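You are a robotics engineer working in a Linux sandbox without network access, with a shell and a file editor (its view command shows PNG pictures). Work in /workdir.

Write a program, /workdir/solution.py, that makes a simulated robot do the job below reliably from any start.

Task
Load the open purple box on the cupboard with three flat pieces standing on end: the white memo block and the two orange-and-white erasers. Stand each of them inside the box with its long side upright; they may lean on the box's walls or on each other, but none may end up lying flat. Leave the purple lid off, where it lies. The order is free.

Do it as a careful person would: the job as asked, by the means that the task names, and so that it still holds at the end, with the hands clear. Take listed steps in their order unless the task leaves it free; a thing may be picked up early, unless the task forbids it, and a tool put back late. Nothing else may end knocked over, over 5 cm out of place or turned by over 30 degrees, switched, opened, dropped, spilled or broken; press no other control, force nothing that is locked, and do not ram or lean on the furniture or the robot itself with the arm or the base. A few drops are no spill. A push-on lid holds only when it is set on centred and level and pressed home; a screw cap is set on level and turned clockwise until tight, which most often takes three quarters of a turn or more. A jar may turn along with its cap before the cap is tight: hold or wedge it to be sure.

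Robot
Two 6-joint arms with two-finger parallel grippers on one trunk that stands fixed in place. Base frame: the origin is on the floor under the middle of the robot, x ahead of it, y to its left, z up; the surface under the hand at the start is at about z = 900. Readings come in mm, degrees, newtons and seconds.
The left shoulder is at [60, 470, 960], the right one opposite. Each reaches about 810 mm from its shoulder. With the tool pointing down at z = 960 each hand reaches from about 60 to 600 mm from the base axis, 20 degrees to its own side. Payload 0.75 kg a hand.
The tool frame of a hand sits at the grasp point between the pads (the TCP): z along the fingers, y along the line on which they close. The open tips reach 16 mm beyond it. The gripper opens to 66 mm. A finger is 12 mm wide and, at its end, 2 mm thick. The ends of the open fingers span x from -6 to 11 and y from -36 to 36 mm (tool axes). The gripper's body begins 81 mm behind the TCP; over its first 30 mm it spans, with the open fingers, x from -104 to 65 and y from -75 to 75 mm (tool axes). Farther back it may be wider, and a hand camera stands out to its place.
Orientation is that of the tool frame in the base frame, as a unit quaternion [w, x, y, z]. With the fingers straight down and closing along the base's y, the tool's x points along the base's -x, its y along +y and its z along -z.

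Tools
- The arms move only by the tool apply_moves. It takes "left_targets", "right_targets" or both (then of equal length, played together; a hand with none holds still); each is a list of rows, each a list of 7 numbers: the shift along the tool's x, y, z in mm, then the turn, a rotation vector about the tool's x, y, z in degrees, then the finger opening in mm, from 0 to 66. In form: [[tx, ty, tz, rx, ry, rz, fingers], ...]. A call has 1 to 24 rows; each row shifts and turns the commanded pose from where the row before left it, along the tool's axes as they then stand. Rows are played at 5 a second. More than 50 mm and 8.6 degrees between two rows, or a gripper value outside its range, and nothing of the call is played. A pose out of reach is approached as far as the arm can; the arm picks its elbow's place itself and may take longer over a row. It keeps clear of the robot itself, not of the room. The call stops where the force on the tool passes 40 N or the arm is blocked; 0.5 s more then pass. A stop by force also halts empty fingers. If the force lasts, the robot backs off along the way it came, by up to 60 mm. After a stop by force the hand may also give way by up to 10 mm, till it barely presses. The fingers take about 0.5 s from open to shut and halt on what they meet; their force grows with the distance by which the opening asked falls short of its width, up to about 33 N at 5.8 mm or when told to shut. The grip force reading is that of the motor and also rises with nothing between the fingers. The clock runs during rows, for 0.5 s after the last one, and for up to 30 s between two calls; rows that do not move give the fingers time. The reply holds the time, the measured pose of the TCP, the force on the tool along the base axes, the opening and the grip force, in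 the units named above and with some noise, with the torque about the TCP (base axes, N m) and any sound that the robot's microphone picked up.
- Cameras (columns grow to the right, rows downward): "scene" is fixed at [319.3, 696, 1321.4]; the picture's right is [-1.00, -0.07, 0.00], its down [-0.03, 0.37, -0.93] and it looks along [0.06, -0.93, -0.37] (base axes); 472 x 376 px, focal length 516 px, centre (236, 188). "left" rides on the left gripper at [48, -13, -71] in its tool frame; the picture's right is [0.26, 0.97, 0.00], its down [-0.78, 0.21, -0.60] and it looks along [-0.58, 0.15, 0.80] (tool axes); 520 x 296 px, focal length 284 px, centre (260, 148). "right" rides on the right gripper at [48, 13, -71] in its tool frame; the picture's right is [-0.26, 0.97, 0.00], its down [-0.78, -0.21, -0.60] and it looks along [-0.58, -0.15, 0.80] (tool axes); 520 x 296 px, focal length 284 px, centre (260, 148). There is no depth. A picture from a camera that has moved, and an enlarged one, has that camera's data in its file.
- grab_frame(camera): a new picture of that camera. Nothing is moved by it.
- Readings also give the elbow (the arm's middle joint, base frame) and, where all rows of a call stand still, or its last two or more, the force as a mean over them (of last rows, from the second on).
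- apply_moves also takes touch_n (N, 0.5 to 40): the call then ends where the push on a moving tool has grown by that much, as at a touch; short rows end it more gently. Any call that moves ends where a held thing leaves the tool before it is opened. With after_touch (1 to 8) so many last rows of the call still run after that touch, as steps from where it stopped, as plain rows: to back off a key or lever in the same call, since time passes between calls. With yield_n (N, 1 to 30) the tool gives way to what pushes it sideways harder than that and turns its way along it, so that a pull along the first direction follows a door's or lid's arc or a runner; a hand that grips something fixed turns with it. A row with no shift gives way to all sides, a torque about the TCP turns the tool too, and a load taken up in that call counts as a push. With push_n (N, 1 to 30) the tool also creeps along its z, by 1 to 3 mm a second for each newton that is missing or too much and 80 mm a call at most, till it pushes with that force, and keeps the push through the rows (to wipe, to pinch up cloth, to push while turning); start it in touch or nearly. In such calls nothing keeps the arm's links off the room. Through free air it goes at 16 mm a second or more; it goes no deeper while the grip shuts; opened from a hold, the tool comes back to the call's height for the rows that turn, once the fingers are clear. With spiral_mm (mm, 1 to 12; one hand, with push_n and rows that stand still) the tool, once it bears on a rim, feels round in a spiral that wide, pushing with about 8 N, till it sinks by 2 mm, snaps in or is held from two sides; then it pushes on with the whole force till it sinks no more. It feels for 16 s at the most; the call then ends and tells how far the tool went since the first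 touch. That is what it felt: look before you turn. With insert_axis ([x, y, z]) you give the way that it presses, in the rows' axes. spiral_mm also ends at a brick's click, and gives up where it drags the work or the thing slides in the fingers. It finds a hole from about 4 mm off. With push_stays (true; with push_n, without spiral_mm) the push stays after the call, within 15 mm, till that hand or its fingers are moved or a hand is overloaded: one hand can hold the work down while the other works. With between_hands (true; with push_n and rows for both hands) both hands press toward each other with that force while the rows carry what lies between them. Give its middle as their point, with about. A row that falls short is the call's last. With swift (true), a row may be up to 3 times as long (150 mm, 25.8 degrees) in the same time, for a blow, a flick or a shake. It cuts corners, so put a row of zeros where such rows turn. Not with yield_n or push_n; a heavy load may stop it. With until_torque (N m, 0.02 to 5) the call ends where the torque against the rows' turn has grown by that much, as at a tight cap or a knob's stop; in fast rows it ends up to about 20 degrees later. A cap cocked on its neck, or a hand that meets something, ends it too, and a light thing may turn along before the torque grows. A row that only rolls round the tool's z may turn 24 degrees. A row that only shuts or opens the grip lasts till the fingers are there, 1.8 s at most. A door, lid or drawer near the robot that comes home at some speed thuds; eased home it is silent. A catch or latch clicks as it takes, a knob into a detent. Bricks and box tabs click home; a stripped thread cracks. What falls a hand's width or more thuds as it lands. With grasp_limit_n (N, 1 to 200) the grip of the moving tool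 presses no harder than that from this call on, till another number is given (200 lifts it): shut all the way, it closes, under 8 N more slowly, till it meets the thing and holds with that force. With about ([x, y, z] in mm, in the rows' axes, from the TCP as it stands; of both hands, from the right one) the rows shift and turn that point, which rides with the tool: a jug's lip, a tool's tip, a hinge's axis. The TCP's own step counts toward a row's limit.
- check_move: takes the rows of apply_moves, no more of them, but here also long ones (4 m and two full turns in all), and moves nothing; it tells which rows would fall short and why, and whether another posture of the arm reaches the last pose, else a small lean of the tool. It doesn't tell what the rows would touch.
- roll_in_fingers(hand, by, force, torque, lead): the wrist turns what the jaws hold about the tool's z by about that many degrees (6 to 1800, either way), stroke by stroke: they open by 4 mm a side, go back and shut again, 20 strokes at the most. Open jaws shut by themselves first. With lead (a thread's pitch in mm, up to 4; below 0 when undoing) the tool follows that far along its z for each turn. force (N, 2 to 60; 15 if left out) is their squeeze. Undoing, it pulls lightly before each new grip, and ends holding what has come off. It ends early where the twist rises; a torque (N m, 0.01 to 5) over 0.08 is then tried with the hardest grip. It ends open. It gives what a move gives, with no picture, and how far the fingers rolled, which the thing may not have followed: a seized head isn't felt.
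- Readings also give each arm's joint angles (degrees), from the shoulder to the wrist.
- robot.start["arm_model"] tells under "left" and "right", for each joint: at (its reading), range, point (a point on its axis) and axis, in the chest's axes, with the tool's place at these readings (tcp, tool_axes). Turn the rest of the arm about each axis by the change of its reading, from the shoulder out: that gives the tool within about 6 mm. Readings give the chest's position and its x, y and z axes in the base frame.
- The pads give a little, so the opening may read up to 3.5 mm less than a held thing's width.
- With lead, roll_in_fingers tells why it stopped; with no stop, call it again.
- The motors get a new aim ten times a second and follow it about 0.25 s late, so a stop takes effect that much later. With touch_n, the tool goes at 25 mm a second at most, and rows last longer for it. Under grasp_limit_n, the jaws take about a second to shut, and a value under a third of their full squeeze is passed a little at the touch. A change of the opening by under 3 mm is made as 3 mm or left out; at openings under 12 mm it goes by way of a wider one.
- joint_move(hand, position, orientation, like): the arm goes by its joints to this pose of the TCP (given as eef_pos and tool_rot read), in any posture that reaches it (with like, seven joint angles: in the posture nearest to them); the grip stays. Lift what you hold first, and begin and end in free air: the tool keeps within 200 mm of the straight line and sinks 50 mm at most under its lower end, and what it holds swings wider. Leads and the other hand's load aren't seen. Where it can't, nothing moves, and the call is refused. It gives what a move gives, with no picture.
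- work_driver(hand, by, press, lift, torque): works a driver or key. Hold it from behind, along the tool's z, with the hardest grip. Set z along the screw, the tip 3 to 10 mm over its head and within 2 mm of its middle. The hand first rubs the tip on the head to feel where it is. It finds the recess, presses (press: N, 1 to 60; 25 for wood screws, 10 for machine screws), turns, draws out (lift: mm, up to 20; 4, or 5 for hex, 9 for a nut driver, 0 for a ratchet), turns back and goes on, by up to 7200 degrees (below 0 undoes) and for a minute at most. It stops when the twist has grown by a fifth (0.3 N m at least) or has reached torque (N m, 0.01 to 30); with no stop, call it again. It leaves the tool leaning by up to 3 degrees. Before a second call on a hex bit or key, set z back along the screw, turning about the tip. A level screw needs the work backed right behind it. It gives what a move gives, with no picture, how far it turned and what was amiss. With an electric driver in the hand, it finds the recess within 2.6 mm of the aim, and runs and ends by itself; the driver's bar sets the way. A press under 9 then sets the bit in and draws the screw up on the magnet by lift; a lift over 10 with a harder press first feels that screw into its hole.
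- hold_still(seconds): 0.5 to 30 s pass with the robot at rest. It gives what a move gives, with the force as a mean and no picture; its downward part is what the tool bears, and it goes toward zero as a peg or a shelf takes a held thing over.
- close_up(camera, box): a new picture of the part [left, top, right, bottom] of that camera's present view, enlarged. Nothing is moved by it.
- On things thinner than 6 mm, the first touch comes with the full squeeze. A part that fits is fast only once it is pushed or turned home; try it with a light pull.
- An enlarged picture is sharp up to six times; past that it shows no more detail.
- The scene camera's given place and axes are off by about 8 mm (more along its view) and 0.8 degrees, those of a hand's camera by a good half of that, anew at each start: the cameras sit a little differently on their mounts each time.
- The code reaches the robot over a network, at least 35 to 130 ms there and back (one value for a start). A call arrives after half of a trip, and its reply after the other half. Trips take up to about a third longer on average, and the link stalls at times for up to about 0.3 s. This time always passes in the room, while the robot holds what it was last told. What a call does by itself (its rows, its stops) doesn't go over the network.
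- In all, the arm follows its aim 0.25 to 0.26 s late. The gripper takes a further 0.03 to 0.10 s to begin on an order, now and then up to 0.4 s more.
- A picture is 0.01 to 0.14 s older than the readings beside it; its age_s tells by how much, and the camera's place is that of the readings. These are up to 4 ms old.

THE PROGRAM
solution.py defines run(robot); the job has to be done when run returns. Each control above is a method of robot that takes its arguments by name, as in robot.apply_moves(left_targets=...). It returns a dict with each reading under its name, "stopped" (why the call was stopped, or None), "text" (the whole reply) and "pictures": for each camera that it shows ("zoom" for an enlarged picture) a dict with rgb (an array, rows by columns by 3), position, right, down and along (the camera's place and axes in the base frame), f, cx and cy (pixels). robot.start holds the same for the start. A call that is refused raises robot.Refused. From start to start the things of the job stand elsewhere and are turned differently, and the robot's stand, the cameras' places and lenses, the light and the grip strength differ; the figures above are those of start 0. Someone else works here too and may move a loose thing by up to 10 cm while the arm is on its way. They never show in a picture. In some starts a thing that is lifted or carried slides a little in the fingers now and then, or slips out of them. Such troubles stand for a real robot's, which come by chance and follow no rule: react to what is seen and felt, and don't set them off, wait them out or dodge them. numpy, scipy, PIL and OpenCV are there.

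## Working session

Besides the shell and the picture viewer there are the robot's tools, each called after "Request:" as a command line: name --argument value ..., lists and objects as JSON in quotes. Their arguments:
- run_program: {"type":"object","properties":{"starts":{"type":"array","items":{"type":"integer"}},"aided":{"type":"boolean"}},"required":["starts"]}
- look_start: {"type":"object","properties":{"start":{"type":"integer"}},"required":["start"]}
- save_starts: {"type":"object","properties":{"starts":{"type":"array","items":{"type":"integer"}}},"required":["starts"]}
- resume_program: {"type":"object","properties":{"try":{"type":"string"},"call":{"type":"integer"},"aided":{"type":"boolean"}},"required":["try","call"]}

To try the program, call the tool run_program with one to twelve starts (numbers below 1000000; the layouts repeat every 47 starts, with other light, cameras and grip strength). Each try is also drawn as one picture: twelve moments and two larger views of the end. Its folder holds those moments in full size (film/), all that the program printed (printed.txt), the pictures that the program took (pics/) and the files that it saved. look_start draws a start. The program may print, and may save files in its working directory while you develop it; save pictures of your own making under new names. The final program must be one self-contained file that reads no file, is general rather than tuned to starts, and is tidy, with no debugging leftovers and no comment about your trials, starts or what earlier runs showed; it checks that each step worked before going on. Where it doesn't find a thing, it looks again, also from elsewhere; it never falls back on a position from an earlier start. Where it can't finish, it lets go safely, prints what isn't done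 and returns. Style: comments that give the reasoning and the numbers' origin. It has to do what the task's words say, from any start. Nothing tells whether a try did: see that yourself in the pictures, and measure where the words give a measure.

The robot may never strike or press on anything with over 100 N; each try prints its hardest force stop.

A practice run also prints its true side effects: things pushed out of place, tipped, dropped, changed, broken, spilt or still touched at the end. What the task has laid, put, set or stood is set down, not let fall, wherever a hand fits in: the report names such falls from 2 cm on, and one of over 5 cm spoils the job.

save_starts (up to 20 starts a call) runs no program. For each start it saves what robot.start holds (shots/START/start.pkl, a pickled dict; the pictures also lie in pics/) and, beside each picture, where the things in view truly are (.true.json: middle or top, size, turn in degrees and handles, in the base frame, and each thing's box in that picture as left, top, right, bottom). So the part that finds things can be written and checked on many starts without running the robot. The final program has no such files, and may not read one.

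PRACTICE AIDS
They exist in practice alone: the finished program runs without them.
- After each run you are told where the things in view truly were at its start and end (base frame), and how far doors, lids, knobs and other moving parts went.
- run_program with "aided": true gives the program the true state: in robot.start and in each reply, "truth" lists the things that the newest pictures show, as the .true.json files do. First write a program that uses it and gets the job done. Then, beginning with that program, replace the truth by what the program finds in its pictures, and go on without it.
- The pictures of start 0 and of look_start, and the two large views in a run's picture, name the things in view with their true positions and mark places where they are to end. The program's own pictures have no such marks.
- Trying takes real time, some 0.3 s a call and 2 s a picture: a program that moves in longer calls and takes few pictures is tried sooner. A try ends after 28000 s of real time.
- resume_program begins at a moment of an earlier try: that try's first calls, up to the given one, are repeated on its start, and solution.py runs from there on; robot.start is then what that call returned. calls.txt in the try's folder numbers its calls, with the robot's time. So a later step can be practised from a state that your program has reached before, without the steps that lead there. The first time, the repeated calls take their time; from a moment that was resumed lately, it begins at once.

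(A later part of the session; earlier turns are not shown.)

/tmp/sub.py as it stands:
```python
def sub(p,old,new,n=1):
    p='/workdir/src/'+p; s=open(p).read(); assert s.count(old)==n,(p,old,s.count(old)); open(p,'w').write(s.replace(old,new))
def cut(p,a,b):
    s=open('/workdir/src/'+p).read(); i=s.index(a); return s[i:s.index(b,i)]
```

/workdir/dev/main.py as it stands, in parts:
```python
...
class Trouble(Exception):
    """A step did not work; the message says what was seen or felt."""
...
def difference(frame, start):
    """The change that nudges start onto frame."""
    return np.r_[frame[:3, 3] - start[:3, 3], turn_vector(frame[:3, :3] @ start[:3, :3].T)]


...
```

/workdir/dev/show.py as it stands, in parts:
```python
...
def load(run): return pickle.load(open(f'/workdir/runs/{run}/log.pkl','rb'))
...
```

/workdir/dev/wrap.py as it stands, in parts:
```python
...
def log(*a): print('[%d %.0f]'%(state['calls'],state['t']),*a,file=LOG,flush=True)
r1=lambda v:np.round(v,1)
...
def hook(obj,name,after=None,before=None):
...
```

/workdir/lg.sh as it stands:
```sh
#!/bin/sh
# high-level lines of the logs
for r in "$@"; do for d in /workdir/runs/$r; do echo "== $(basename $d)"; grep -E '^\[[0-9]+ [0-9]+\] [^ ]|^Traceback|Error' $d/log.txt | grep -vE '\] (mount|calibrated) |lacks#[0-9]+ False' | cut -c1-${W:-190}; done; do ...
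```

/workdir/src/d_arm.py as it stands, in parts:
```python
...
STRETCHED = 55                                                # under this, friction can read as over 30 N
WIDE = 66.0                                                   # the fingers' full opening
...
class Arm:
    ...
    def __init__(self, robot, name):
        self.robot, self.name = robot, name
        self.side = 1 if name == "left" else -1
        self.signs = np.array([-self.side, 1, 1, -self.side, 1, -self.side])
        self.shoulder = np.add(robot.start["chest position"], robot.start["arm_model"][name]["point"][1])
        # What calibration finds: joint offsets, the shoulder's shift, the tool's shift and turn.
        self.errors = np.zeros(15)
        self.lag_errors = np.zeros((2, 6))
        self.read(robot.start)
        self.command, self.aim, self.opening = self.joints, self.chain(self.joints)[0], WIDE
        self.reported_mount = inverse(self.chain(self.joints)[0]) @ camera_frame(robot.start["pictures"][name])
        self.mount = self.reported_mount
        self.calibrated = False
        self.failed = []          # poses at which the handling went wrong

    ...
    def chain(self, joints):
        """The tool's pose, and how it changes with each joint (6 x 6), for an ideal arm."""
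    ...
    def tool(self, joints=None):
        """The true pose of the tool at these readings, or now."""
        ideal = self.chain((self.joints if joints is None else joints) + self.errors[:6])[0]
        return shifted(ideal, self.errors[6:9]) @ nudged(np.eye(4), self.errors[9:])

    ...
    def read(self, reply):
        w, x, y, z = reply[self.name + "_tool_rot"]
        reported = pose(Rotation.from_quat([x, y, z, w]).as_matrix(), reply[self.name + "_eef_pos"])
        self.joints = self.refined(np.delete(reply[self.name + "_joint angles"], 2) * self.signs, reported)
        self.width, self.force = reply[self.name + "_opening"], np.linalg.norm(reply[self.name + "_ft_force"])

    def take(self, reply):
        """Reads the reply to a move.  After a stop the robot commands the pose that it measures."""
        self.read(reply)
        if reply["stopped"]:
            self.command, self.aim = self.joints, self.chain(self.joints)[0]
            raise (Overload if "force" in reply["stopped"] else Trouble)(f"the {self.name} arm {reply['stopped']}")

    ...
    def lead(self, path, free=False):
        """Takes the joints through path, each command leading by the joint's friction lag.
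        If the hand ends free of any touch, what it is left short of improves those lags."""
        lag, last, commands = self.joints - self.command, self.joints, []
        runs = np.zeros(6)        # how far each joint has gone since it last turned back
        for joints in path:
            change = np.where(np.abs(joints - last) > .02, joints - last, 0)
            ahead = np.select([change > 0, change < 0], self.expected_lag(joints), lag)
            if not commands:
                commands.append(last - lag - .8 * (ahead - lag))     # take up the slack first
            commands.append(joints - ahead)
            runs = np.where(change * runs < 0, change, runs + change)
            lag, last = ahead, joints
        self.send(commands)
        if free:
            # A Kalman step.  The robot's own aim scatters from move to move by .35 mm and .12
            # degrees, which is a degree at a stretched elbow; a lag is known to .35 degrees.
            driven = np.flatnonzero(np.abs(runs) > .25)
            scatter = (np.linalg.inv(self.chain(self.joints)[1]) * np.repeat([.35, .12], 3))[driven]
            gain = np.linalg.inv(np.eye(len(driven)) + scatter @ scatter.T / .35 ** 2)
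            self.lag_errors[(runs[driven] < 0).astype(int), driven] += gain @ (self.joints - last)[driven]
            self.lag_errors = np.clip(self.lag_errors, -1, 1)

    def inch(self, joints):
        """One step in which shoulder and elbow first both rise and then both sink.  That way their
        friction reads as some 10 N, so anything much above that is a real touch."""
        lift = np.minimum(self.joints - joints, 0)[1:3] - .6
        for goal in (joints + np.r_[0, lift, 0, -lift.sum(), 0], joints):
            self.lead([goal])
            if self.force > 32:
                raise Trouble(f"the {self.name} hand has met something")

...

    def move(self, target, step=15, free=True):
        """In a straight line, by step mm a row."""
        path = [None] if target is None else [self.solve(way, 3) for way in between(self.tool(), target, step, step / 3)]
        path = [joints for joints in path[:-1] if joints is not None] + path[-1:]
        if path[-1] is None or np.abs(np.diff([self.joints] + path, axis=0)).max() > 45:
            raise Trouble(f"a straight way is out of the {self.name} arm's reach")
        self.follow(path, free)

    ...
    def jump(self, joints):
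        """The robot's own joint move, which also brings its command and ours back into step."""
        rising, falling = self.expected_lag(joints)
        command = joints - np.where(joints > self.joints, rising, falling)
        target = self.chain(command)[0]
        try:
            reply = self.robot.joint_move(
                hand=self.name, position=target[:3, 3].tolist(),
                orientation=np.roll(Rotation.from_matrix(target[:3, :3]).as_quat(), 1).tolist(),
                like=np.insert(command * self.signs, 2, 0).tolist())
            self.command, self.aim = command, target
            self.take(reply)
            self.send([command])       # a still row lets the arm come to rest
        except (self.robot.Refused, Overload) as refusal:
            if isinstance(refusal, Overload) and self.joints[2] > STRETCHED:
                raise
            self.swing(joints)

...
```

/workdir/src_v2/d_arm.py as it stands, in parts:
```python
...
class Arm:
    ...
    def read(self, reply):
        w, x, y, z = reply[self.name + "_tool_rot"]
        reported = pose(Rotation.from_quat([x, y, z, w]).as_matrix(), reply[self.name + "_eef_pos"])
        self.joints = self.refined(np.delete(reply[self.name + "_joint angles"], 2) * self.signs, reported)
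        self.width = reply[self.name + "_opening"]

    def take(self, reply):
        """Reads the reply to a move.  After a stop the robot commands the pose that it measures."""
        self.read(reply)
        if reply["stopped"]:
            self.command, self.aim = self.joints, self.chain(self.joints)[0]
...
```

```bash
cd /workdir; sed -n '213,230p' runs/025_start64/log.txt | cut -c1-200; sed -n '298,308p' runs/025_start64/calls.txt | cut -c1-300; cat dev/t9.py; cat dev/extra.py
cat > dev/t11.py <<'E'
import sys,pickle,glob,numpy as np
np.set_printoptions(suppress=True,linewidth=200)
d=pickle.load(open(glob.glob('/workdir/runs/'+sys.argv[1]+'/log.pkl')[0],'rb'))
a,b=int(sys.argv[2]),int(sys.argv[3])
for c,n,j0,c0,cs,j1,le in d['sends']:
    if a<=c<=b: print(c,n,'j0',j0.round(1),'dj',(j1-j0).round(2),'dc',(cs[-1]-c0).round(2),'lag',(j1-cs[-1]).round(2),len(cs))
E
cd dev; python3 t11.py '025_start64' 296 312;  python3 t11.py '025_start64' 403 436
```

```text
[300 389] STOP time_s: 389.4
left_eef_pos: [626.9, -37.9, 977.6]
left_tool_rot: [0.195, 0.782, -0.365, 0.467]
left_ft_force: [-25.3, 20.2, -3.7]
left_moment: [-0.28, -0.26, 0.08]
left_opening: 57.0
left_finger_force: 25.7
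left_joint angles: [40.1, 59.1, 0.0, 28.7, 12.5, 32.2, 163.3]
left_elbow: [280.0, 285.1, 1062.9]
right_eef_pos: [263.1, -388.6, 1166.7]
right_tool_rot: [-0.003, -0.147, 0.989, -0.026]
right_ft_force: [-2.2, 0.5, -2.9]
right_moment: [-0.09, -0.01, -0.11]
right_opening: 65.9
right_finger_force: 0.1
right_joint angles: [24.3, -22.1, 0.0, 91.4, -2.9, 111.9, 6.3]
right_elbow: [6.9, -494.0, 1260.
[300 389]   text stops so far: 1, the hardest at 40 N | stopped in row 4 (left hand): the force on the tool passed its limit at 40 N (the readings are from after the stop); the commanded pose is now t
298 386.7 s apply_moves
299 387.9 s apply_moves
300 389.4 s apply_moves
301 390.5 s apply_moves
302 391.6 s apply_moves
303 393.1 s apply_moves
304 394.3 s apply_moves
305 395.6 s apply_moves
306 397.2 s hold_still
307 398.5 s apply_moves
308 399.7 s apply_moves
import sys,re,glob,numpy as np,cv2
im=np.full((500,900,3),255,np.uint8); cols=[(255,0,0),(0,160,0),(0,0,255),(0,0,0),(255,0,255),(0,180,220),(128,128,0),(120,120,120)]
for y in range(-40,41,10): cv2.line(im,(0,250-y*6),(900,250-y*6),(220,220,220)); cv2.putText(im,str(y),(0,250-y*6),0,.4,(0,0,0))
for x in range(10,110,10): cv2.line(im,(x*8,0),(x*8,500),(220,220,220)); cv2.putText(im,str(x),(x*8,250),0,.4,(0,0,0))
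for n,d in enumerate(sorted(sum((glob.glob('/workdir/runs/%s/log.txt'%a) for a in sys.argv[1:]),[]))):
    cv2.putText(im,d.split('/')[3],(760,20+15*n),0,.4,cols[n%8])
    for l in open(d):
        q=re.search(r'move (\w+).*q \[(.*?)\] F \[(.*?)\]',l)
        if q:
            j=np.array(q[2].split(),float); F=np.array(q[3].split(','),float); r=F[0]*np.cos(np.radians(j[0]))+F[1]*np.sin(np.radians(j[0]))
            cv2.circle(im,(int(j[2]*8),int(250-6*np.sign(r)*np.linalg.norm(F))),3,cols[n%8],-1 if q[1]=='left' else 1)
cv2.imwrite('/workdir/pics/m2.png',im)
import numpy as np
def install(m,hook,log,state,PICS,FITS,tr,P):
    r1=lambda v:np.round(v,1)
    def chb(j): state['h0']=j.load.hold
    def ch(ok,j):
        a,p,h=j.load[:3]; d=m.difference(h,state['h0']); f=FITS[-1]['fit']
        big=np.abs(m.carry(h,p.kind.hull)-m.carry(state['h0'],p.kind.hull)).max()>2.5
        log(('' if big or not ok else ' ')+'hold#%d'%(len(PICS)-1),ok,f and '%.2f/%.2f'%f[2:4],r1(d),'at',P(a.tool()@h),'w',a.width,tr())
    hook(m.Job,'check_hold',ch,chb)
    hook(m.Job,'seen_standing',lambda r,j,a,p: log((' ' if r else '')+'standing#%d'%(len(PICS)-1),r,p.kind.name[:4],FITS[-1]['fit'] and '%.2f/%.2f'%FITS[-1]['fit'][2:4],r1(p.pose[:3,3]),'lean %.0f'%np.degrees(np.arccos(abs(p.pose[2,0])))))
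    hook(m.Job,'put',lambda r,j: log('PUT done',tr()))
    hook(m.Job,'let_go',None,lambda j,o: log('let go',P(j.load.arm.tool()@j.load.hold),'q',np.round(j.load.arm.joints[[2,4]])))
    hook(m.Job,'lay',None,lambda j,pl: log('LAY',r1(pl.grasp[:3,3])))
    hook(m.Job,'draw',lambda r,j,p,pl: log('drawn',P(p.pose)),lambda j,p,pl: log('DRAW',P(p.pose),'->',r1(pl.place[:2,3]),'open %.0f'%pl.opening))
    hook(m.Job,'recover',None,lambda j: log('RECOVER',tr()))
    import cv2
    hook(m.Job,'chart',lambda r,j: cv2.imwrite('chart%d.png'%state['calls'],r.bare*255))

    hook(m.Job,'lower',lambda r,j,s,d: log('lowered' if r else 'BLOCKED',r1(m.difference(j.load.arm.tool(),d))))
    hook(m.Job,'inspect',lambda r,j,p: log('inspected, unseen',[x.kind.name for x in r]))
    hook(m.Job,'find_box',None,lambda j,a: log('FIND BOX'))
    hook(m.Picture,'lacks',lambda r,p,c,x: log('lacks#%d'%(len(PICS)-1),r))
296 left j0 [ -39.9   55.5   23.8  -11.    38.9 -165.8] dj [ 0.04  1.04 -1.38  0.78  0.9  -0.45] dc [ 0.31  0.82 -1.14  0.38  0.46 -0.25] lag [-0.17 -0.17  2.18  0.01 -0.42  0.29] 2
297 left j0 [ -39.9   56.5   22.5  -10.2   39.8 -166.3] dj [ 0.06  0.71  3.29 -1.17 -3.34  1.17] dc [-0.05  0.01  5.19 -1.49 -4.15  1.82] lag [-0.06  0.53  0.28  0.33  0.39 -0.37] 4
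298 left j0 [ -39.8   57.3   25.8  -11.4   36.5 -165.1] dj [-0.15  0.88  1.93 -1.13 -2.96  1.48] dc [-0.33  0.83  2.04 -0.9  -2.81  1.1 ] lag [0.12 0.58 0.17 0.1  0.25 0.02] 3
299 left j0 [ -40.    58.1   27.7  -12.5   33.5 -163.6] dj [-0.09  1.87 -0.13 -0.2  -1.01  0.11] dc [-0.05  1.35  1.01 -0.86 -2.31  1.02] lag [ 0.08  1.1  -0.98  0.76  1.54 -0.89] 3
301 left j0 [ -40.1   59.    28.7  -12.5   32.2 -163.3] dj [ 0.36 -1.78 -0.88 -1.51  0.1   0.99] dc [ 0.24 -3.73 -2.43 -0.62  1.27  0.25] lag [ 0.12  1.95  1.56 -0.89 -1.17  0.74] 2
302 left j0 [ -39.8   57.3   27.8  -14.    32.3 -162.3] dj [-0.16  0.64  1.9   0.39 -1.61 -0.61] dc [-0.29  3.84  2.34  0.26 -1.88 -0.52] lag [ 0.24 -1.25  1.11 -0.77 -0.91  0.65] 2
303 left j0 [ -39.9   57.9   29.7  -13.6   30.7 -162.9] dj [-0.02 -2.48  0.1  -0.19  1.13  0.21] dc [ 0.01 -4.97 -1.54 -0.22  1.88  0.27] lag [ 0.21  1.24  2.74 -0.74 -1.66  0.59] 2
304 left j0 [ -39.9   55.4   29.8  -13.8   31.9 -162.7] dj [-0.07  1.82 -0.12  0.2  -1.72 -0.28] dc [ 0.    4.3   0.6   0.   -2.34  0.  ] lag [ 0.15 -1.24  2.02 -0.54 -1.04  0.31] 2
305 left j0 [ -40.    57.2   29.7  -13.6   30.1 -163. ] dj [-0.06 -2.74  0.27 -0.41  1.25  1.08] dc [ 0.01 -4.95 -0.13 -0.21  2.21  0.78] lag [ 0.08  0.98  2.43 -0.73 -2.    0.62] 2
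307 left j0 [ -40.1   54.3   30.1  -14.    31.5 -161.9] dj [-0.02  0.51 -4.14  1.6   3.26 -2.5 ] dc [-0.    1.28 -5.16  1.42  3.56 -2.22] lag [ 0.05  0.04  3.57 -0.55 -2.17  0.33] 3
309 left j0 [ -40.1   51.3   30.6  -13.1   32.5 -163.6] dj [ 0.01 -2.71 -0.93 -1.04  3.51  1.09] dc [-0.   -4.76 -2.43 -0.52  4.55  0.52] lag [ 0.01  2.05  1.5  -0.53 -1.03  0.56] 2
310 left j0 [ -40.1   48.6   29.6  -14.1   36.  -162.5] dj [ 0.03  0.89  2.95  0.79 -3.88 -0.74] dc [-0.01  2.82  5.25  0.47 -5.13 -0.22] lag [ 0.04  0.11 -0.81 -0.21  0.21  0.04] 2
311 left j0 [ -40.1   49.5   32.6  -13.3   32.1 -163.2] dj [-13.46 -44.81  54.15  37.83  46.07  96.2 ] dc [-13.54 -45.95  53.47  37.78  47.06  96.88] lag [ 0.12  1.25 -0.13 -0.17 -0.78 -0.64] 21
312 left j0 [-53.5   4.7  86.7  24.5  78.2 -67. ] dj [-0.22  0.02  3.31  0.4  -3.76 -1.49] dc [-0.01  2.07  3.51  0.3  -4.74 -1.74] lag [-0.09 -0.8  -0.33 -0.07  0.21 -0.39] 2
405 left j0 [-40.2  44.2  37.6  -1.7  51.8  11.9] dj [-0.04 -2.19 -0.88  0.35  2.38  3.11] dc [-0.   -3.53 -1.66  0.45  3.01  2.8 ] lag [-0.04  1.33  0.78 -0.11 -0.63  0.31] 2
406 left j0 [-40.3  42.   36.7  -1.4  54.2  15. ] dj [-0.02  1.53  1.77  0.39 -2.78 -0.57] dc [ 0.07  4.26  2.53 -0.24 -3.63 -0.51] lag [-0.12 -1.4   0.02  0.52  0.21  0.25] 2
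407 left j0 [-40.3  43.5  38.5  -1.   51.4  14.4] dj [ 0.06 -2.41 -0.18 -1.11  2.27 -4.61] dc [ 0.26 -4.92 -1.64 -0.97  3.37 -4.9 ] lag [-0.32  1.11  1.48  0.39 -0.89  0.54] 2
408 left j0 [-40.2  41.1  38.3  -2.1  53.7   9.8] dj [ 0.01  2.43  0.59  0.1  -2.75 -0.47] dc [ 0.    4.89  1.74  0.   -3.47  0.  ] lag [-0.31 -1.35  0.33  0.49 -0.17  0.07] 2
409 left j0 [-40.2  43.5  38.9  -2.   50.9   9.3] dj [ 0.31 -2.69 -0.21 -1.21  2.18 -4.29] dc [ 0.26 -4.87 -1.58 -0.97  3.26 -4.9 ] lag [-0.25  0.82  1.7   0.26 -1.25  0.68] 2
410 left j0 [-39.9  40.8  38.7  -3.2  53.1   5. ] dj [ 0.11  3.   -0.91  0.23 -1.91 -0.39] dc [ 0.    4.84  0.6   0.   -3.36  0.  ] lag [-0.14 -1.01  0.19  0.48  0.2   0.29] 2
411 left j0 [-39.8  43.8  37.8  -3.   51.2   4.6] dj [ 0.24 -2.83  0.08 -1.31  2.48 -4.35] dc [ 0.26 -4.53 -1.47 -0.97  3.9  -4.9 ] lag [-0.15  0.69  1.74  0.14 -1.22  0.83] 2
412 left j0 [-39.5  41.   37.9  -4.3  53.7   0.3] dj [-0.02  2.4   1.62  0.05 -3.51 -0.42] dc [ 0.    4.5   2.66  0.   -4.    0.  ] lag [-0.17 -1.41  0.71  0.19 -0.73  0.41] 2
413 left j0 [-39.6  43.4  39.5  -4.3  50.2  -0.1] dj [ 0.1  -1.86 -1.56 -0.82  3.36 -4.79] dc [ 0.26 -4.93 -1.58 -0.97  3.33 -4.9 ] lag [-0.33  1.66  0.73  0.34 -0.7   0.52] 2
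414 left j0 [-39.5  41.6  37.9  -5.1  53.5  -4.9] dj [ 0.07  2.02  1.62 -0.02 -3.49 -0.19] dc [ 0.    4.9   1.69  0.   -3.42  0.  ] lag [-0.26 -1.22  0.67  0.32 -0.77  0.33] 2
415 left j0 [-39.4  43.6  39.5  -5.1  50.   -5.1] dj [ 0.34 -1.6  -1.99 -1.01  3.43 -4.33] dc [ 0.26 -4.74 -1.58 -0.97  3.13 -4.9 ] lag [-0.18  1.92  0.26  0.28 -0.47  0.9 ] 2
416 left j0 [-39.1  42.   37.5  -6.1  53.5  -9.4] dj [ 0.05  1.85  1.14  0.07 -2.55 -0.21] dc [ 0.    4.71  1.69  0.   -3.23  0.  ] lag [-0.13 -0.94 -0.28  0.36  0.21  0.69] 2
417 left j0 [-39.   43.8  38.7  -6.   50.9  -9.6] dj [ 0.23 -1.95 -0.96 -1.27  2.53 -4.7 ] dc [ 0.26 -4.46 -1.94 -0.97  3.21 -4.9 ] lag [-0.16  1.57  0.7   0.06 -0.47  0.89] 2
418 left j0 [-38.8  41.9  37.7  -7.3  53.4 -14.3] dj [ 0.05  1.86  0.95 -0.19 -2.74 -0.19] dc [ 0.    4.43  2.04  0.   -3.31  0.  ] lag [-0.11 -1.   -0.39 -0.12  0.09  0.7 ] 2
419 left j0 [-38.7  43.7  38.7  -7.5  50.7 -14.5] dj [ 0.13 -2.06 -0.98 -0.6   2.6  -5.08] dc [ 0.26 -4.52 -2.05 -0.97  3.38 -4.9 ] lag [-0.24  1.46  0.68  0.24 -0.7   0.53] 2
420 left j0 [-38.6  41.7  37.7  -8.1  53.3 -19.6] dj [ 0.03  2.51  0.51  0.09 -2.28 -0.12] dc [ 0.    4.49  2.15  0.   -3.48  0.  ] lag [-0.21 -0.52 -0.96  0.33  0.5   0.4 ] 2
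421 left j0 [-38.6  44.2  38.2  -8.   51.  -19.7] dj [ 0.38 -1.68 -1.24 -1.48  2.66 -4.19] dc [ 0.26 -4.05 -2.62 -0.97  3.48 -4.9 ] lag [-0.09  1.85  0.42 -0.17 -0.32  1.11] 2
422 left j0 [-38.2  42.5  37.   -9.5  53.7 -23.9] dj [ 0.01  0.98  2.34  0.6  -3.3  -0.49] dc [ 0.    4.03  2.73  0.24 -3.58  0.  ] lag [-0.08 -1.2   0.04  0.19 -0.04  0.62] 2
423 left j0 [-38.2  43.5  39.3  -8.9  50.4 -24.4] dj [ 0.06 -2.46 -0.11 -1.1   2.38 -4.8 ] dc [ 0.26 -4.72 -1.62 -1.21  3.15 -4.9 ] lag [-0.28  1.06  1.55  0.3  -0.81  0.71] 2
424 left j0 [-38.1  41.   39.2 -10.   52.7 -29.2] dj [ 0.06  2.41  0.48 -0.1  -2.24 -0.21] dc [ 0.    4.69  1.73  0.   -3.25  0.  ] lag [-0.22 -1.22  0.31  0.21  0.19  0.51] 2
425 left j0 [-38.1  43.4  39.7 -10.1  50.5 -29.4] dj [ 0.26 -1.84 -1.67 -1.15  2.95 -4.81] dc [ 0.26 -4.74 -1.58 -0.97  3.13 -4.9 ] lag [-0.22  1.68  0.22  0.03  0.    0.59] 2
426 left j0 [-37.8  41.6  38.  -11.2  53.4 -34.2] dj [ 0.01  2.47  0.38  0.21 -2.73 -0.21] dc [ 0.    4.71  1.69  0.02 -3.23  0.  ] lag [-0.21 -0.57 -1.08  0.21  0.5   0.38] 2
427 left j0 [-37.8  44.1  38.4 -11.   50.7 -34.4] dj [ 0.19 -1.99 -0.9  -0.97  2.51 -4.63] dc [ 0.26 -4.09 -2.74 -0.99  3.64 -4.9 ] lag [-0.27  1.54  0.76  0.23 -0.62  0.64] 2
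428 left j0 [-37.6  42.1  37.5 -12.   53.2 -39.1] dj [ 0.12  1.47  1.98 -0.19 -2.92 -0.14] dc [ 0.    4.06  2.84  0.   -3.74  0.  ] lag [-0.15 -1.06 -0.1   0.04  0.19  0.51] 2
429 left j0 [-37.5  43.5  39.5 -12.2  50.3 -39.2] dj [ 0.19 -2.02 -0.66 -0.83  2.26 -4.6 ] dc [ 0.26 -4.58 -1.76 -0.97  3.15 -4.9 ] lag [-0.22  1.51  1.    0.19 -0.7   0.8 ] 2
430 left j0 [-37.3  41.5  38.8 -13.   52.6 -43.8] dj [ 0.15  1.78  0.92 -0.39 -2.3  -0.04] dc [ 0.    4.55  1.86  0.   -3.25  0.  ] lag [-0.07 -1.26  0.06 -0.2   0.25  0.77] 2
431 left j0 [-37.1  43.3  39.7 -13.4  50.3 -43.8] dj [ 0.3  -2.33 -0.46 -0.92  2.04 -4.36] dc [ 0.26 -4.78 -1.6  -0.97  3.2  -4.9 ] lag [-0.03  1.19  1.2  -0.15 -0.91  1.3 ] 2
432 left j0 [-36.8  41.   39.3 -14.3  52.3 -48.2] dj [-0.04  3.18  0.05  0.11 -1.75 -0.32] dc [-0.26  4.75  1.7   0.24 -3.29  0.  ] lag [ 0.19 -0.39 -0.45 -0.28  0.64  0.98] 2
433 left j0 [-36.9  44.2  39.3 -14.2  50.5 -48.5] dj [-0.17  0.77 -8.7   1.53  6.01 -1.77] dc [-0.    1.13 -9.48  1.12  6.69 -1.27] lag [ 0.01 -0.74  0.33  0.14 -0.05  0.48] 3
435 left j0 [-37.1  43.6  32.3 -11.2  56.7 -69.1] dj [   0.43  -23.04   17.81    6.81   -3.36 -103.08] dc [   0.53  -23.84   15.81    7.31   -1.59 -104.29] lag [-0.11  0.8   2.   -0.51 -1.77  1.21] 22
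```

```bash
cd /workdir; cp -r src src_v3; cd dev; cat sub.py; cat > e1.py <<'E'
from sub import *
F='d_arm.py'
sub(F,'''        self.command, self.aim, self.opening = self.joints, self.chain(self.joints)[0], WIDE
''','''        self.assume(self.joints)
        self.opening = WIDE
''')
sub(F,'''        self.width, self.force = reply[self.name + "_opening"], np.linalg.norm(reply[self.name + "_ft_force"])
''','''        self.width = reply[self.name + "_opening"]

    def assume(self, command):
        """Notes the joint angles that the robot is taken to be commanding; rows count from there."""
        self.command, self.aim = command, self.chain(command)[0]
''')
sub(F,'''        """Reads the reply to a move.  After a stop the robot commands the pose that it measures."""
        self.read(reply)
        if reply["stopped"]:
            self.command, self.aim = self.joints, self.chain(self.joints)[0]
''','''        """Reads the reply to a move.  After a stop the robot commands a pose that it has measured."""
        self.read(reply)
        if reply["stopped"]:
            self.assume(self.joints)
''')
sub(F,'''            self.command, self.aim = command, target
''','''            self.assume(command)
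''')
sub(F,'''        """Takes the joints through path, each command leading by the joint's friction lag.
        If the hand ends free of any touch, what it is left short of improves those lags."""''','''        """Takes the joints through path, each command leading by the joint's friction lag, and returns
        the last of these.  If the hand ends free of any touch, what it is left short of improves them."""''')
sub(F,'''            self.lag_errors = np.clip(self.lag_errors, -1, 1)
''','''            self.lag_errors = np.clip(self.lag_errors, -1, 1)
        return lag
''')
cut(F,'    def inch(self, joints):','    def move(self, target','''    def lift(self, joints, by):
        """To above both these joints and the present ones, with shoulder and elbow turning the same way."""
        change = np.minimum(self.joints - joints, 0)[1:3] - by
        return self.lead([joints + np.r_[0, change, 0, -change.sum(), 0]])

    def inch(self, path):
        """Goes on along path after a stop.  While the arm is stretched, shoulder and elbow first
        both rise and then both sink at each step, so that their friction reads as some 10 N only."""
        path = path[np.argmin(np.abs(path - self.joints).sum(1)):]
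        # The arm has sagged since the robot took its new command; a lift shows where that lies.
        lag = self.lift(self.joints, 1)
        self.assume(self.joints - lag)
        for joints in path:
            if min(joints[2], self.joints[2]) < STRETCHED:
                self.lift(joints, 1)
            self.lead([joints])
            if np.linalg.norm((self.tool() - self.tool(joints))[:3, 3]) > 25:
                raise Trouble(f"the {self.name} hand has met something")

    def follow(self, path, free=True):
        """Like lead.  But when a stretched elbow turns against the shoulder, their friction alone
        can read as the 40 N that stop a move, so such a stop is not taken for a collision at once."""
        for stops in itertools.count():
            try:
                return self.inch(path) if stops else self.lead(path, free)
            except Overload:
                if self.joints[2] > STRETCHED or stops == 3:
                    raise

''')
E
python3 e1.py; grep -n "\.force" ../src/*.py; cd ..; ./build.sh; sed -n '/def lead/,/def settle/p' src/d_arm.py; grep -nE 'STOP' runs/025_start54/log.txt | cut -c1-80;  grep -nE '^\[(19[0-9]|20[0-9]) ' runs/025_start54/log.txt | cut -c1-200
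```

```text
def sub(p,old,new,n=1):
    p='/workdir/src/'+p; s=open(p).read(); assert s.count(old)==n,(p,old,s.count(old)); open(p,'w').write(s.replace(old,new))
def cut(p,a,b):
    s=open('/workdir/src/'+p).read(); i=s.index(a); return s[i:s.index(b,i)]
../src/d_arm.py:173:            if self.force > 32:
    def lead(self, path, free=False):
        """Takes the joints through path, each command leading by the joint's friction lag, and returns
        the last of these.  If the hand ends free of any touch, what it is left short of improves them."""
        lag, last, commands = self.joints - self.command, self.joints, []
        runs = np.zeros(6)        # how far each joint has gone since it last turned back
        for joints in path:
            change = np.where(np.abs(joints - last) > .02, joints - last, 0)
            ahead = np.select([change > 0, change < 0], self.expected_lag(joints), lag)
            if not commands:
                commands.append(last - lag - .8 * (ahead - lag))     # take up the slack first
            commands.append(joints - ahead)
            runs = np.where(change * runs < 0, change, runs + change)
            lag, last = ahead, joints
        self.send(commands)
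        if free:
            # A Kalman step.  The robot's own aim scatters from move to move by .35 mm and .12
            # degrees, which is a degree at a stretched elbow; a lag is known to .35 degrees.
            driven = np.flatnonzero(np.abs(runs) > .25)
            scatter = (np.linalg.inv(self.chain(self.joints)[1]) * np.repeat([.35, .12], 3))[driven]
            gain = np.linalg.inv(np.eye(len(driven)) + scatter @ scatter.T / .35 ** 2)
            self.lag_errors[(runs[driven] < 0).astype(int), driven] += gain @ (self.joints - last)[driven]
            self.lag_errors = np.clip(self.lag_errors, -1, 1)
        return lag

    def inch(self, joints):
        """One step in which shoulder and elbow first both rise and then both sink.  That way their
        friction reads as some 10 N, so anything much above that is a real touch."""
        lift = np.minimum(self.joints - joints, 0)[1:3] - .6
        for goal in (joints + np.r_[0, lift, 0, -lift.sum(), 0], joints):
            self.lead([goal])
            if self.force > 32:
                raise Trouble(f"the {self.name} hand has met something")

    def follow(self, path, free=True):
        """Like lead.  When a stretched elbow turns against the shoulder, their friction alone can
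        read as the 40 N that stop a move; the stretched part of the way is then gone in steps."""
        try:
            self.lead(path, free)
        except Overload:
            if self.joints[2] > STRETCHED:
                raise
            for joints in path[np.argmin(np.abs(path - self.joints).sum(1)):]:
                if min(joints[2], self.joints[2]) < STRETCHED:
                    self.inch(joints)
                else:
                    self.lead([joints])

    def move(self, target, step=15, free=True):
        """In a straight line, by step mm a row."""
        path = [None] if target is None else [self.solve(way, 3) for way in between(self.tool(), target, step, step / 3)]
        path = [joints for joints in path[:-1] if joints is not None] + path[-1:]
        if path[-1] is None or np.abs(np.diff([self.joints] + path, axis=0)).max() > 45:
            raise Trouble(f"a straight way is out of the {self.name} arm's reach")
        self.follow(path, free)

    def settle(self, target, level, height):
139:[204 256] STOP time_s: 256.5
159:[205 258] STOP time_s: 257.6
129:[192 250]   swing right [ 512.8    3.9 1051.6] q [  49.   30.   62.  -13.   39. -161.] dq [-0.  -0.1 -0.2  0.6  0.3 -0.4]
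130:[194 250]  hold#83 True 0.98/0.61 [-0.1 -0.1 -0.   0.2  0.  -0. ] at [ 521.5   11.2 1023. ] yaw 33.2 tilt 86.4 w 20.9 m[433,196,907] t0; e[541,11,935] t90; e[521,11,1022] t86;
131:[196 250]  seen#85 right box 1.00/0.63 spot 0 dc 8.5 [545.2  51.7 928.8] yaw 117.9 tilt 1.1 d [-0.3  0.3 -0.2]
132:[197 252]   swing right [ 513.7    4.6 1050. ] q [  49.   30.   62.  -15.   38. -160.] dq [ 0.   0.1  0.1 -0.2 -0.4  0.3]
133:[198 253]   move right [ 563.    42.7 1030.6] err [-1.5 -0.5 -1.4  0.   0.4  0.1] q [  48.   50.   31.  -10.   49. -165.] F [-22.2, -25.6, -8.1]
134:[200 253]  hold#87 True 0.95/0.61 [-0.1 -0.   0.1  0.  -0.  -0.1] at [ 570.2   49.5 1000.4] yaw 35.4 tilt 86.2 w 20.9 m[433,196,907] t0; e[541,11,935] t90; e[569,49,1000] t86;
135:[201 253] LOOK FAILED #88 box
136:[202 253] lacks#89 False
137:[203 255]   move right [ 562.9   42.7 1030.7] err [ 0.9  0.9  0.6  0.2 -0.2  0.1] q [  48.   50.   30.  -11.   50. -165.] F [4.6, 6.1, 5.5]
138:[203 255]   settle right [ 0.9  0.9  0.6  0.2 -0.2  0.1]
139:[204 256] STOP time_s: 256.5
157:[204 256]   text stops so far: 1, the hardest at 40 N | stopped in row 5 (right hand): the force on the tool passed its limit at 40 N (the readings are from after the stop); the commanded pose is 
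158:[204 256] TROUBLE in send the right arm stopped in row 5 (right hand): the force on the tool passed its limit at 40 N (the readings are from after the stop); the commanded pose is now the measured
159:[205 258] STOP time_s: 257.6
177:[205 258]   text stops so far: 2, the hardest at 40 N | stopped in row 2 (right hand): the force on the tool passed its limit at 40 N (the readings are from after the stop); the commanded pose is 
178:[205 258] TROUBLE in send the right arm stopped in row 2 (right hand): the force on the tool passed its limit at 40 N (the readings are from after the stop); the commanded pose is now the measured
179:[205 258] RECOVER m[433,196,907] t0; e[541,11,935] t90; e[571,47,1008] t87;
180:[207 260]   text stops so far: 2, the hardest at 40 N
181:[207 260]   move right [ 560.8   38.  1060. ] err [-0.7  0.7  0.7  0.5 -0.2  0.3] q [  48.   48.   29.  -10.   52. -165.] F [-17.1, -18.8, -8.8]
182:[207 260] LAY [ 405.9 -102.3  919.3]
183:[209 267]   swing right [ 402.7 -108.5 1038.9] q [ 40.   7.  91.  21.  52. -38.] dq [-0.1 -0.7  0.7  0.3 -0.3 -1.1]Traceback (most recent call last):
  File "/workdir/dev/e1.py", line 33, in <module>
    cut(F,'    def inch(self, joints):','    def move(self, target','''    def lift(self, joints, by):
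    ~~~^^^^^^^^^^^^^^^^^^^^^^^^^^^^^^^^^^^^^^^^^^^^^^^^^^^^^^^^^^^^^^^^^^^^^^^^^^^^^^^^^^^^^^^^^^^^^^^
            """To above both these joints and the present ones, with shoulder and elbow turning the same way."""
            ^^^^^^^^^^^^^^^^^^^^^^^^^^^^^^^^^^^^^^^^^^^^^^^^^^^^^^^^^^^^^^^^^^^^^^^^^^^^^^^^^^^^^^^^^^^^^^^^^^^^
    ...<26 lines>...
    
    
    ''')
    ^^^^
TypeError: cut() takes 3 positional arguments but 4 were given
```

```bash
cd /workdir/dev; cat > e1.py <<'E'
from sub import *
F='d_arm.py'
sub(F,cut(F,'    def inch(self, joints):','    def move(self, target'),'''    def lift(self, joints):
        """To a degree above both these joints and the present ones, at shoulder and elbow."""
        change = np.minimum(self.joints - joints, 0)[1:3] - 1
        return self.lead([joints + np.r_[0, change, 0, -change.sum(), 0]])

    def inch(self, path):
        """Goes on along path after a stop.  While the arm is stretched, shoulder and elbow first
        both rise and then both sink at each step, so that their friction reads as some 10 N only."""
        path = path[np.argmin(np.abs(path - self.joints).sum(1)):]
        # The arm has sagged since the robot took its new command; a lift shows where that lies.
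        lag = self.lift(self.joints)
        self.assume(self.joints - lag)
        for joints in path:
            if min(joints[2], self.joints[2]) < STRETCHED:
                self.lift(joints)
            self.lead([joints])
            if np.linalg.norm((self.tool() - self.tool(joints))[:3, 3]) > 25:
                raise Trouble(f"the {self.name} hand has met something")

    def follow(self, path, free=True):
        """Like lead.  But when a stretched elbow turns against the shoulder, their friction alone
        can read as the 40 N that stop a move, so such a stop is not taken for a collision at once."""
        for stops in itertools.count():
            try:
                return self.inch(path) if stops else self.lead(path, free)
            except Overload:
                if self.joints[2] > STRETCHED or stops == 3:
                    raise

''')
E
python3 e1.py; cat >> extra.py <<'E'
    hook(m.Arm,'inch',lambda r,a,p: log('inched',a.name,r1(m.difference(a.tool(),a.tool(p[-1])))))
E
cd ..; ./build.sh; cp dev/wrapper.py solution.py; python3 summ.py | tail -30
```

```text
     eraser [553.0, -156.0, 906.0] [62.0, 22.0, 12.0] -167.0 0 [900.0, 912.0] True
     glue stick [380.0, 500.0, 948.0] [25.0, 24.0, 97.0] 0.0 0 [900.0, 997.0] True
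     book [543.0, 500.0, 1017.0] [32.0, 160.0, 235.0] -90.0 0 [900.0, 1135.0] True
     book [543.0, 463.0, 1017.0] [32.0, 160.0, 235.0] -90.0 0 [900.0, 1135.0] True
     book [543.0, 426.0, 1017.0] [32.0, 160.0, 235.0] -90.0 0 [900.0, 1135.0] True
     slotted lid [580.0, -290.0, 904.0] [100.0, 102.0, 8.0] 0.0 0 [900.0, 908.0] True
     slot box [661.0, -133.0, 929.0] [100.0, 102.0, 59.0] -167.0 0 [900.0, 959.0] True
17 L [308.7, 174.3, 1090.3] R [280.3, -74.8, 1089.8] scene [ 623.1  696.6 1352.7] [-0.3088 -0.8514 -0.4239] 500.7 283.8
     memo block [407.0, 183.0, 907.0] [58.0, 82.0, 14.0] -78.0 0 [900.0, 914.0] True
     eraser [506.0, 168.0, 906.0] [62.0, 22.0, 12.0] 45.0 0 [900.0, 912.0] True
     eraser [398.0, -224.0, 906.0] [62.0, 22.0, 12.0] 94.0 0 [900.0, 912.0] True
     slotted lid [580.0, -190.0, 904.0] [100.0, 102.0, 8.0] 0.0 0 [900.0, 908.0] True
     slot box [617.0, -23.0, 929.0] [100.0, 102.0, 59.0] 148.0 0 [900.0, 959.0] True
     notebook [580.0, 380.0, 906.0] [155.0, 210.0, 13.0] 90.0 0 [900.0, 913.0] False
     book [543.0, 526.0, 1017.0] [32.0, 160.0, 235.0] -90.0 0 [900.0, 1135.0] True
18 L [274.0, 95.6, 1089.6] R [271.3, -100.2, 1089.6] scene [ 228.5  735.3 1271.7] [ 0.2263 -0.9329 -0.2803] 516.5 283.8
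     memo block [402.0, 85.0, 907.0] [58.0, 82.0, 14.0] -93.0 0 [900.0, 914.0] True
     eraser [513.0, 149.0, 906.0] [62.0, 22.0, 12.0] -23.0 0 [900.0, 912.0] True
     eraser [385.0, -143.0, 906.0] [62.0, 22.0, 12.0] -149.0 0 [900.0, 912.0] True
     slotted lid [580.0, -240.0, 904.0] [100.0, 102.0, 8.0] 0.0 0 [900.0, 908.0] True
     notebook [580.0, 330.0, 906.0] [155.0, 210.0, 13.0] 90.0 0 [900.0, 913.0] True
     slot box [681.0, -62.0, 929.0] [100.0, 102.0, 59.0] 61.0 0 [900.0, 959.0] True
19 L [327.3, 260.8, 1127.4] R [287.8, -37.6, 1088.8] scene [ 576.7  830.9 1383.5] [-0.2106 -0.8713 -0.4432] 516.5 283.8
     memo block [646.0, 206.0, 907.0] [58.0, 82.0, 14.0] -45.0 0 [900.0, 914.0] True
     eraser [339.0, 197.0, 906.0] [62.0, 22.0, 12.0] -63.0 0 [900.0, 912.0] True
     eraser [341.0, 58.0, 906.0] [62.0, 22.0, 12.0] 118.0 0 [900.0, 912.0] True
     slot box [491.0, 78.0, 929.0] [100.0, 102.0, 59.0] -1.0 0 [900.0, 959.0] True
     slotted lid [580.0, -90.0, 904.0] [100.0, 102.0, 8.0] 0.0 0 [900.0, 908.0] True
     notebook [580.0, 480.0, 906.0] [155.0, 210.0, 13.0] 90.0 0 [900.0, 913.0] False
     book [543.0, 626.0, 1017.0] [32.0, 160.0, 235.0] -90.0 0 [900.0, 1135.0] True
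```

Request:
run_program --starts '[64,54,95]' --aided true

```text
start 64: the program ran to its end; ended at 976 s after 778 calls; force stops 0; side effects: eraser on the floor; eraser was dropped, not set down; picture: runs/026_start64/film.png
truly, at the start (base frame, mm): memo block middle [407.0, 183.0, 907.0], turned -78.0 degrees; eraser middle [506.0, 168.0, 906.0], turned 45.0 degrees; eraser middle [398.0, -224.0, 906.0], turned 94.0 degrees; slotted lid middle [580.0, -190.0, 904.0], turned 0.0 degrees; slot box middle [617.0, -23.0, 929.0], turned 148.0 degrees
truly, at the end (base frame, mm): memo block middle [630.0, -35.0, 945.0], turned 43.0 degrees; slot box top [617.0, -23.0, 904.0], turned 147.0 degrees; eraser middle [624.0, 10.0, 935.0], turned -166.0 degrees; eraser middle [691.0, -420.0, 6.0], turned 178.0 degrees; glue stick middle [380.0, 600.0, 948.0], turned 0.0 degrees; book middle [543.0, 526.0, 1017.0], turned -90.0 degrees; book middle [543.0, 563.0, 1017.0], turned -90.0 degrees; book middle [543.0, 600.0, 1017.0], turned -90.0 degrees; notebook middle [580.0, 380.0, 906.0], turned 90.0 degrees; slotted lid middle [580.0, -190.0, 904.0], turned 0.0 degrees
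Trouble: the eraser is no longer where it was.
Trouble: the right arm stopped in row 7 (right hand): the held thing left the tool; the commanded pose is now the measured one.
Trouble: a piece is nowhere to be seen.
Trouble: a piece is nowhere to be seen.
Trouble: a piece is nowhere to be seen.
Trouble: a piece is nowhere to be seen.
Not done: not standing in the box: eraser.
done t 976.2 calls 778

start 54: the program ran to its end; ended at 340 s after 285 calls; force stops 0; side effects: none; picture: runs/026_start54/film.png
truly, at the start (base frame, mm): memo block middle [433.0, 196.0, 907.0], turned 160.0 degrees; eraser middle [329.0, 132.0, 906.0], turned 19.0 degrees; eraser middle [362.0, 8.0, 906.0], turned -106.0 degrees; slot box middle [544.0, 50.0, 929.0], turned -63.0 degrees; slotted lid middle [580.0, -140.0, 904.0], turned 0.0 degrees; notebook middle [580.0, 430.0, 906.0], turned 90.0 degrees
truly, at the end (base frame, mm): memo block middle [573.0, 57.0, 945.0], turned -78.0 degrees; slot box top [544.0, 50.0, 904.0], turned -62.0 degrees; eraser middle [543.0, 11.0, 935.0], turned 133.0 degrees; eraser middle [530.0, 26.0, 935.0], turned 133.0 degrees; book middle [543.0, 576.0, 1017.0], turned -90.0 degrees; book middle [543.0, 613.0, 1017.0], turned -90.0 degrees
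truly, parts that move: right cupboard door slides from 0 (shut) to 335 (open) mm: 0 at the start, 0 to 0 on the way, 0 at the end
Trouble: the eraser is no longer where it was.
All three pieces were stood in the box.
done t 340.2 calls 285

start 95: the simulator could not run this start; take another
```

```bash
cd /workdir; W=200 ./lg.sh '026_start64' | head -40; n=$(grep -n 'left the tool' runs/026_start64/log.txt | head -1 | cut -d: -f1); sed -n "$((n-45)),$((n+8))p" runs/026_start64/log.txt | cut -c1-230
```

```text
== 026_start64
[98 108] PICK eraser right -1 30 cost 2.2
[107 133] LOOK FAILED #44 eraser
[107 133] TROUBLE in pick the eraser is no longer where it was
[107 133] RECOVER m[407,183,907] t0; e[506,168,906] t0; e[468,-211,906] t0;
[113 142] PICK eraser right 1 30 cost 2.2
[129 172] STOP time_s: 171.7
[129 172] TROUBLE in send the right arm stopped in row 7 (right hand): the held thing left the tool; the commanded pose is now the measured one
[129 172] RECOVER m[407,183,907] t0; e[506,168,906] t0; e[691,-420,6] t180;
[224 289] PICK eraser left -1 5 cost 0.0
[248 323] LAY [463.3  98.9 918.2]
[254 332] lowered [ 0.9 -0.5  0.7 -0.1  0.1  0.1]
[254 332] let go [461.4  79.3 907.9] yaw 80.9 tilt 0.3 q [55. 82.]
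[328 425] PICK eraser right 1 35 cost 2.4
[358 463] LOOK FAILED #134 box
[364 472] lowered [-0.6 -0.3  0.3  0.1  0.   0.1]
[364 472] let go [628.2  13.  934.6] yaw -133.4 tilt 86.5 q [37. 39.]
[373 482] PUT done m[407,183,907] t0; e[624,10,935] t90; e[691,-420,6] t180;
[444 569] PICK memo block left 1 25 cost 3.1
[466 600] hold#177 True 0.97/0.81 [ 0.6 -0.   4.   0.4  6.   0. ] at [ 593.3   10.7 1029.9] yaw -39.8 tilt 94.1 w 57.0 m[590,11,1031] t94; e[624,10,935] t90; e[691,-420,6] t180;
[485 617] lowered [ 0.6  1.1 -0.2  0.  -0.1  0.1]
[485 617] let go [633.1 -34.1 944.1] yaw 3.7 tilt 90.1 q [35. 32.]
[494 626] PUT done m[630,-35,945] t90; e[624,10,935] t90; e[691,-420,6] t180;
[563 713] RECOVER m[630,-35,945] t90; e[624,10,935] t90; e[691,-420,6] t180;
[633 797] RECOVER m[630,-35,945] t90; e[624,10,935] t90; e[691,-420,6] t180;
[703 882] RECOVER m[630,-35,945] t90; e[624,10,935] t90; e[691,-420,6] t180;
[774 970] RECOVER m[630,-35,945] t90; e[624,10,935] t90; e[691,-420,6] t180;
[98 108] PICK eraser right -1 30 cost 2.2
[100 125]   jump left [ 269.3  380.5 1165. ] q [-24. -21.  91.   1. 111.  -2.] dq [ 0.1 -0.1  0.1 -0.1  0.   0.2]
[102 129]   jump right [ 393.2 -156.8  984.5] q [ 53.  38.  53. -24. 113. 136.] dq [ 0.1  0.9  0.1 -0.1  0.1  0.1]
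[103 130]   grip right 38.0 38.0 0.0
[105 130]  seen#43 right eraser 0.96/0.96 spot 1 dc 7.1 [ 402.1 -221.8  906.2] yaw 93.5 tilt 0.7 d [ 4.2 -4.4 -0.5]
[106 133]   move right [ 400.4 -192.4  938.1] err [-0.7  0.8 -0.8  0.4 -0.2 -0.2] q [ 49.  33.  71. -23.  99. 139.] F [14.5, 17.6, -0.9]
[106 133]   settle right [-0.7  0.8 -0.8  0.4 -0.2 -0.2]
[107 133] LOOK FAILED #44 eraser
[107 133] TROUBLE in pick the eraser is no longer where it was
[107 133] RECOVER m[407,183,907] t0; e[506,168,906] t0; e[468,-211,906] t0;
[108 136]   move right [ 399.7 -191.6 1060. ] err [ 0.8  0.1 -6.6 -0.4  0.7 -0.1] q [ 49.  32.  49. -25. 120. 130.] F [-16.6, -18.9, -8.9]
[109 138]   grip right 66.0 66.0 0.2
[111 142]   jump right [ 450.7 -210.1 1164.3] q [  50.   -2.   89.  -48.   61. -117.] dq [-0.1  0.2 -0.2  0.1  0.2 -0. ]
[113 142]  seen#46 right eraser 0.99/1.00 spot 4 dc 1.7 [ 471.7 -210.4  906.6] yaw 88.9 tilt 0.1 d [-0.1 -0.1  0.8]
[113 142] PICK eraser right 1 30 cost 2.2
[115 159]   jump right [ 469.3 -272.6  987.3] q [ 14.  14.  91.  28.  72. -82.] dq [-0.1  0.5  0.  -0.1  0.6 -0.2]
[116 160]   grip right 38.0 38.0 0.0
[118 160]  seen#48 right eraser 0.97/0.94 spot 4 dc 5.8 [ 471.7 -212.1  906.6] yaw 89.0 tilt 0.4 d [ 0.  -1.7 -0.1]
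[119 163]   move right [ 471.  -241.8  938.2] err [ 0.1 -0.9 -4.6 -0.3  0.2  0.3] q [ 18.  19.  94.  29.  62. -83.] F [2.7, -0.5, 4.9]
[119 163]   settle right [ 0.1 -0.9 -4.6 -0.3  0.2  0.3]
[121 163]  seen#50 right eraser 0.90/1.00 spot 4 dc 1.5 [ 471.7 -211.7  905.9] yaw 89.2 tilt 0.3 d [ 0.   0.4 -0.7]
[122 165]   move right [ 471.4 -237.5  919.8] err [ 0.1  0.2  1.1  0.1 -0.  -0.1] q [ 19.  20.  95.  31.  60. -85.] F [1.9, 0.9, 6.2]
[122 165]   settle right [ 0.1  0.2  1.1  0.1 -0.  -0.1]
[124 165]  seen#52 right eraser 0.90/1.00 spot 4 dc 2.2 [ 471.6 -211.2  905.6] yaw 89.1 tilt 0.5 d [-0.2  0.5 -0.3]
[125 167]   grip right 0 20.9 26.1
[127 167]  hold#54 True 0.95/0.80 [-1.2 -0.4  0.3  0.2 -0.   0. ] at [ 472.  -210.   905.9] yaw 89.0 tilt 0.6 w 20.9 m[407,183,907] t0; e[506,168,906] t0; e[468,-211,906] t0;
[128 169]   move right [ 471. -241.  937.] err [ 0.8 -1.3 -1.3 -0.7 -0.   0.6] q [ 18.  19.  94.  29.  62. -84.] F [0.8, 0.9, -9.1]
[129 172] STOP time_s: 171.7
left_eef_pos: [264.8, 383.5, 1166.2]
left_tool_rot: [-0.006, 0.183, 0.983, 0.012]
left_ft_force: [3.8, -1.2, 4.1]
left_moment: [0.13, 0.27, -0.02]
left_opening: 66.0
left_finger_force: 0.0
left_joint angles: [24.0, -21.7, 0.0, 91.2, -1.3, 111.5, 2.4]
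left_elbow: [9.0, 493.0, 1261.0]
right_eef_pos: [467.1, -245.7, 1020.1]
right_tool_rot: [0.164, -0.677, 0.697, 0.17]
right_ft_force: [-0.2, -0.3, -0.5]
right_moment: [0.14, -0.1, -0.07]
right_opening: 0.0
right_finger_force: 26.1
right_joint angles: [18.1, 14.1, 0.0, 83.3, 26.8, 75.3, -75.5]
right_elbow: [185.0, -429.0, 1236.0]
right
[129 172]   text heard: thud | stopped in row 7 (right hand): the held thing left the tool; the commanded pose is now the measured one
[129 172] TROUBLE in send the right arm stopped in row 7 (right hand): the held thing left the tool; the commanded pose is now the measured one
[129 172] RECOVER m[407,183,907] t0; e[506,168,906] t0; e[691,-420,6] t180;
[131 175]   move right [ 472.1 -243.7 1060. ] err [-2.4  0.6  9.8  0.7 -0.9 -0.1] q [ 18.  12.  77.  26.  81. -72.] F [0.7, 1.1, -7.7]
[132 176]   grip right 66.0 65.8 0.0
[134 180]   jump right [ 451.7 -207.4 1156.8] q [  50.   -2.   89.  -48.   61. -116.] dq [ 0.1  1.  -0.   0.   0.3  0.4]
[137 183]   jump right [ 449.1  -59.8 1165.3] q [  62.   24.   52.  -51.   77. -116.] dq [ 0.1  0.  -0.1  0.   0.2  0.1]
[140 186]   jump right [ 405.5  -83.3 1164.7] q [  58.   29.   33.  -28.  101. -128.] dq [-0.1 -0.3  0.5  0.2 -0.3  0.2]
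[143 190]   jump right [ 422.2 -207.  1157.3] q [  46.    5.   69.  -23.   86. -134.] dq [-0.   1.2 -0.4  0.3  0.5  0.4]
```

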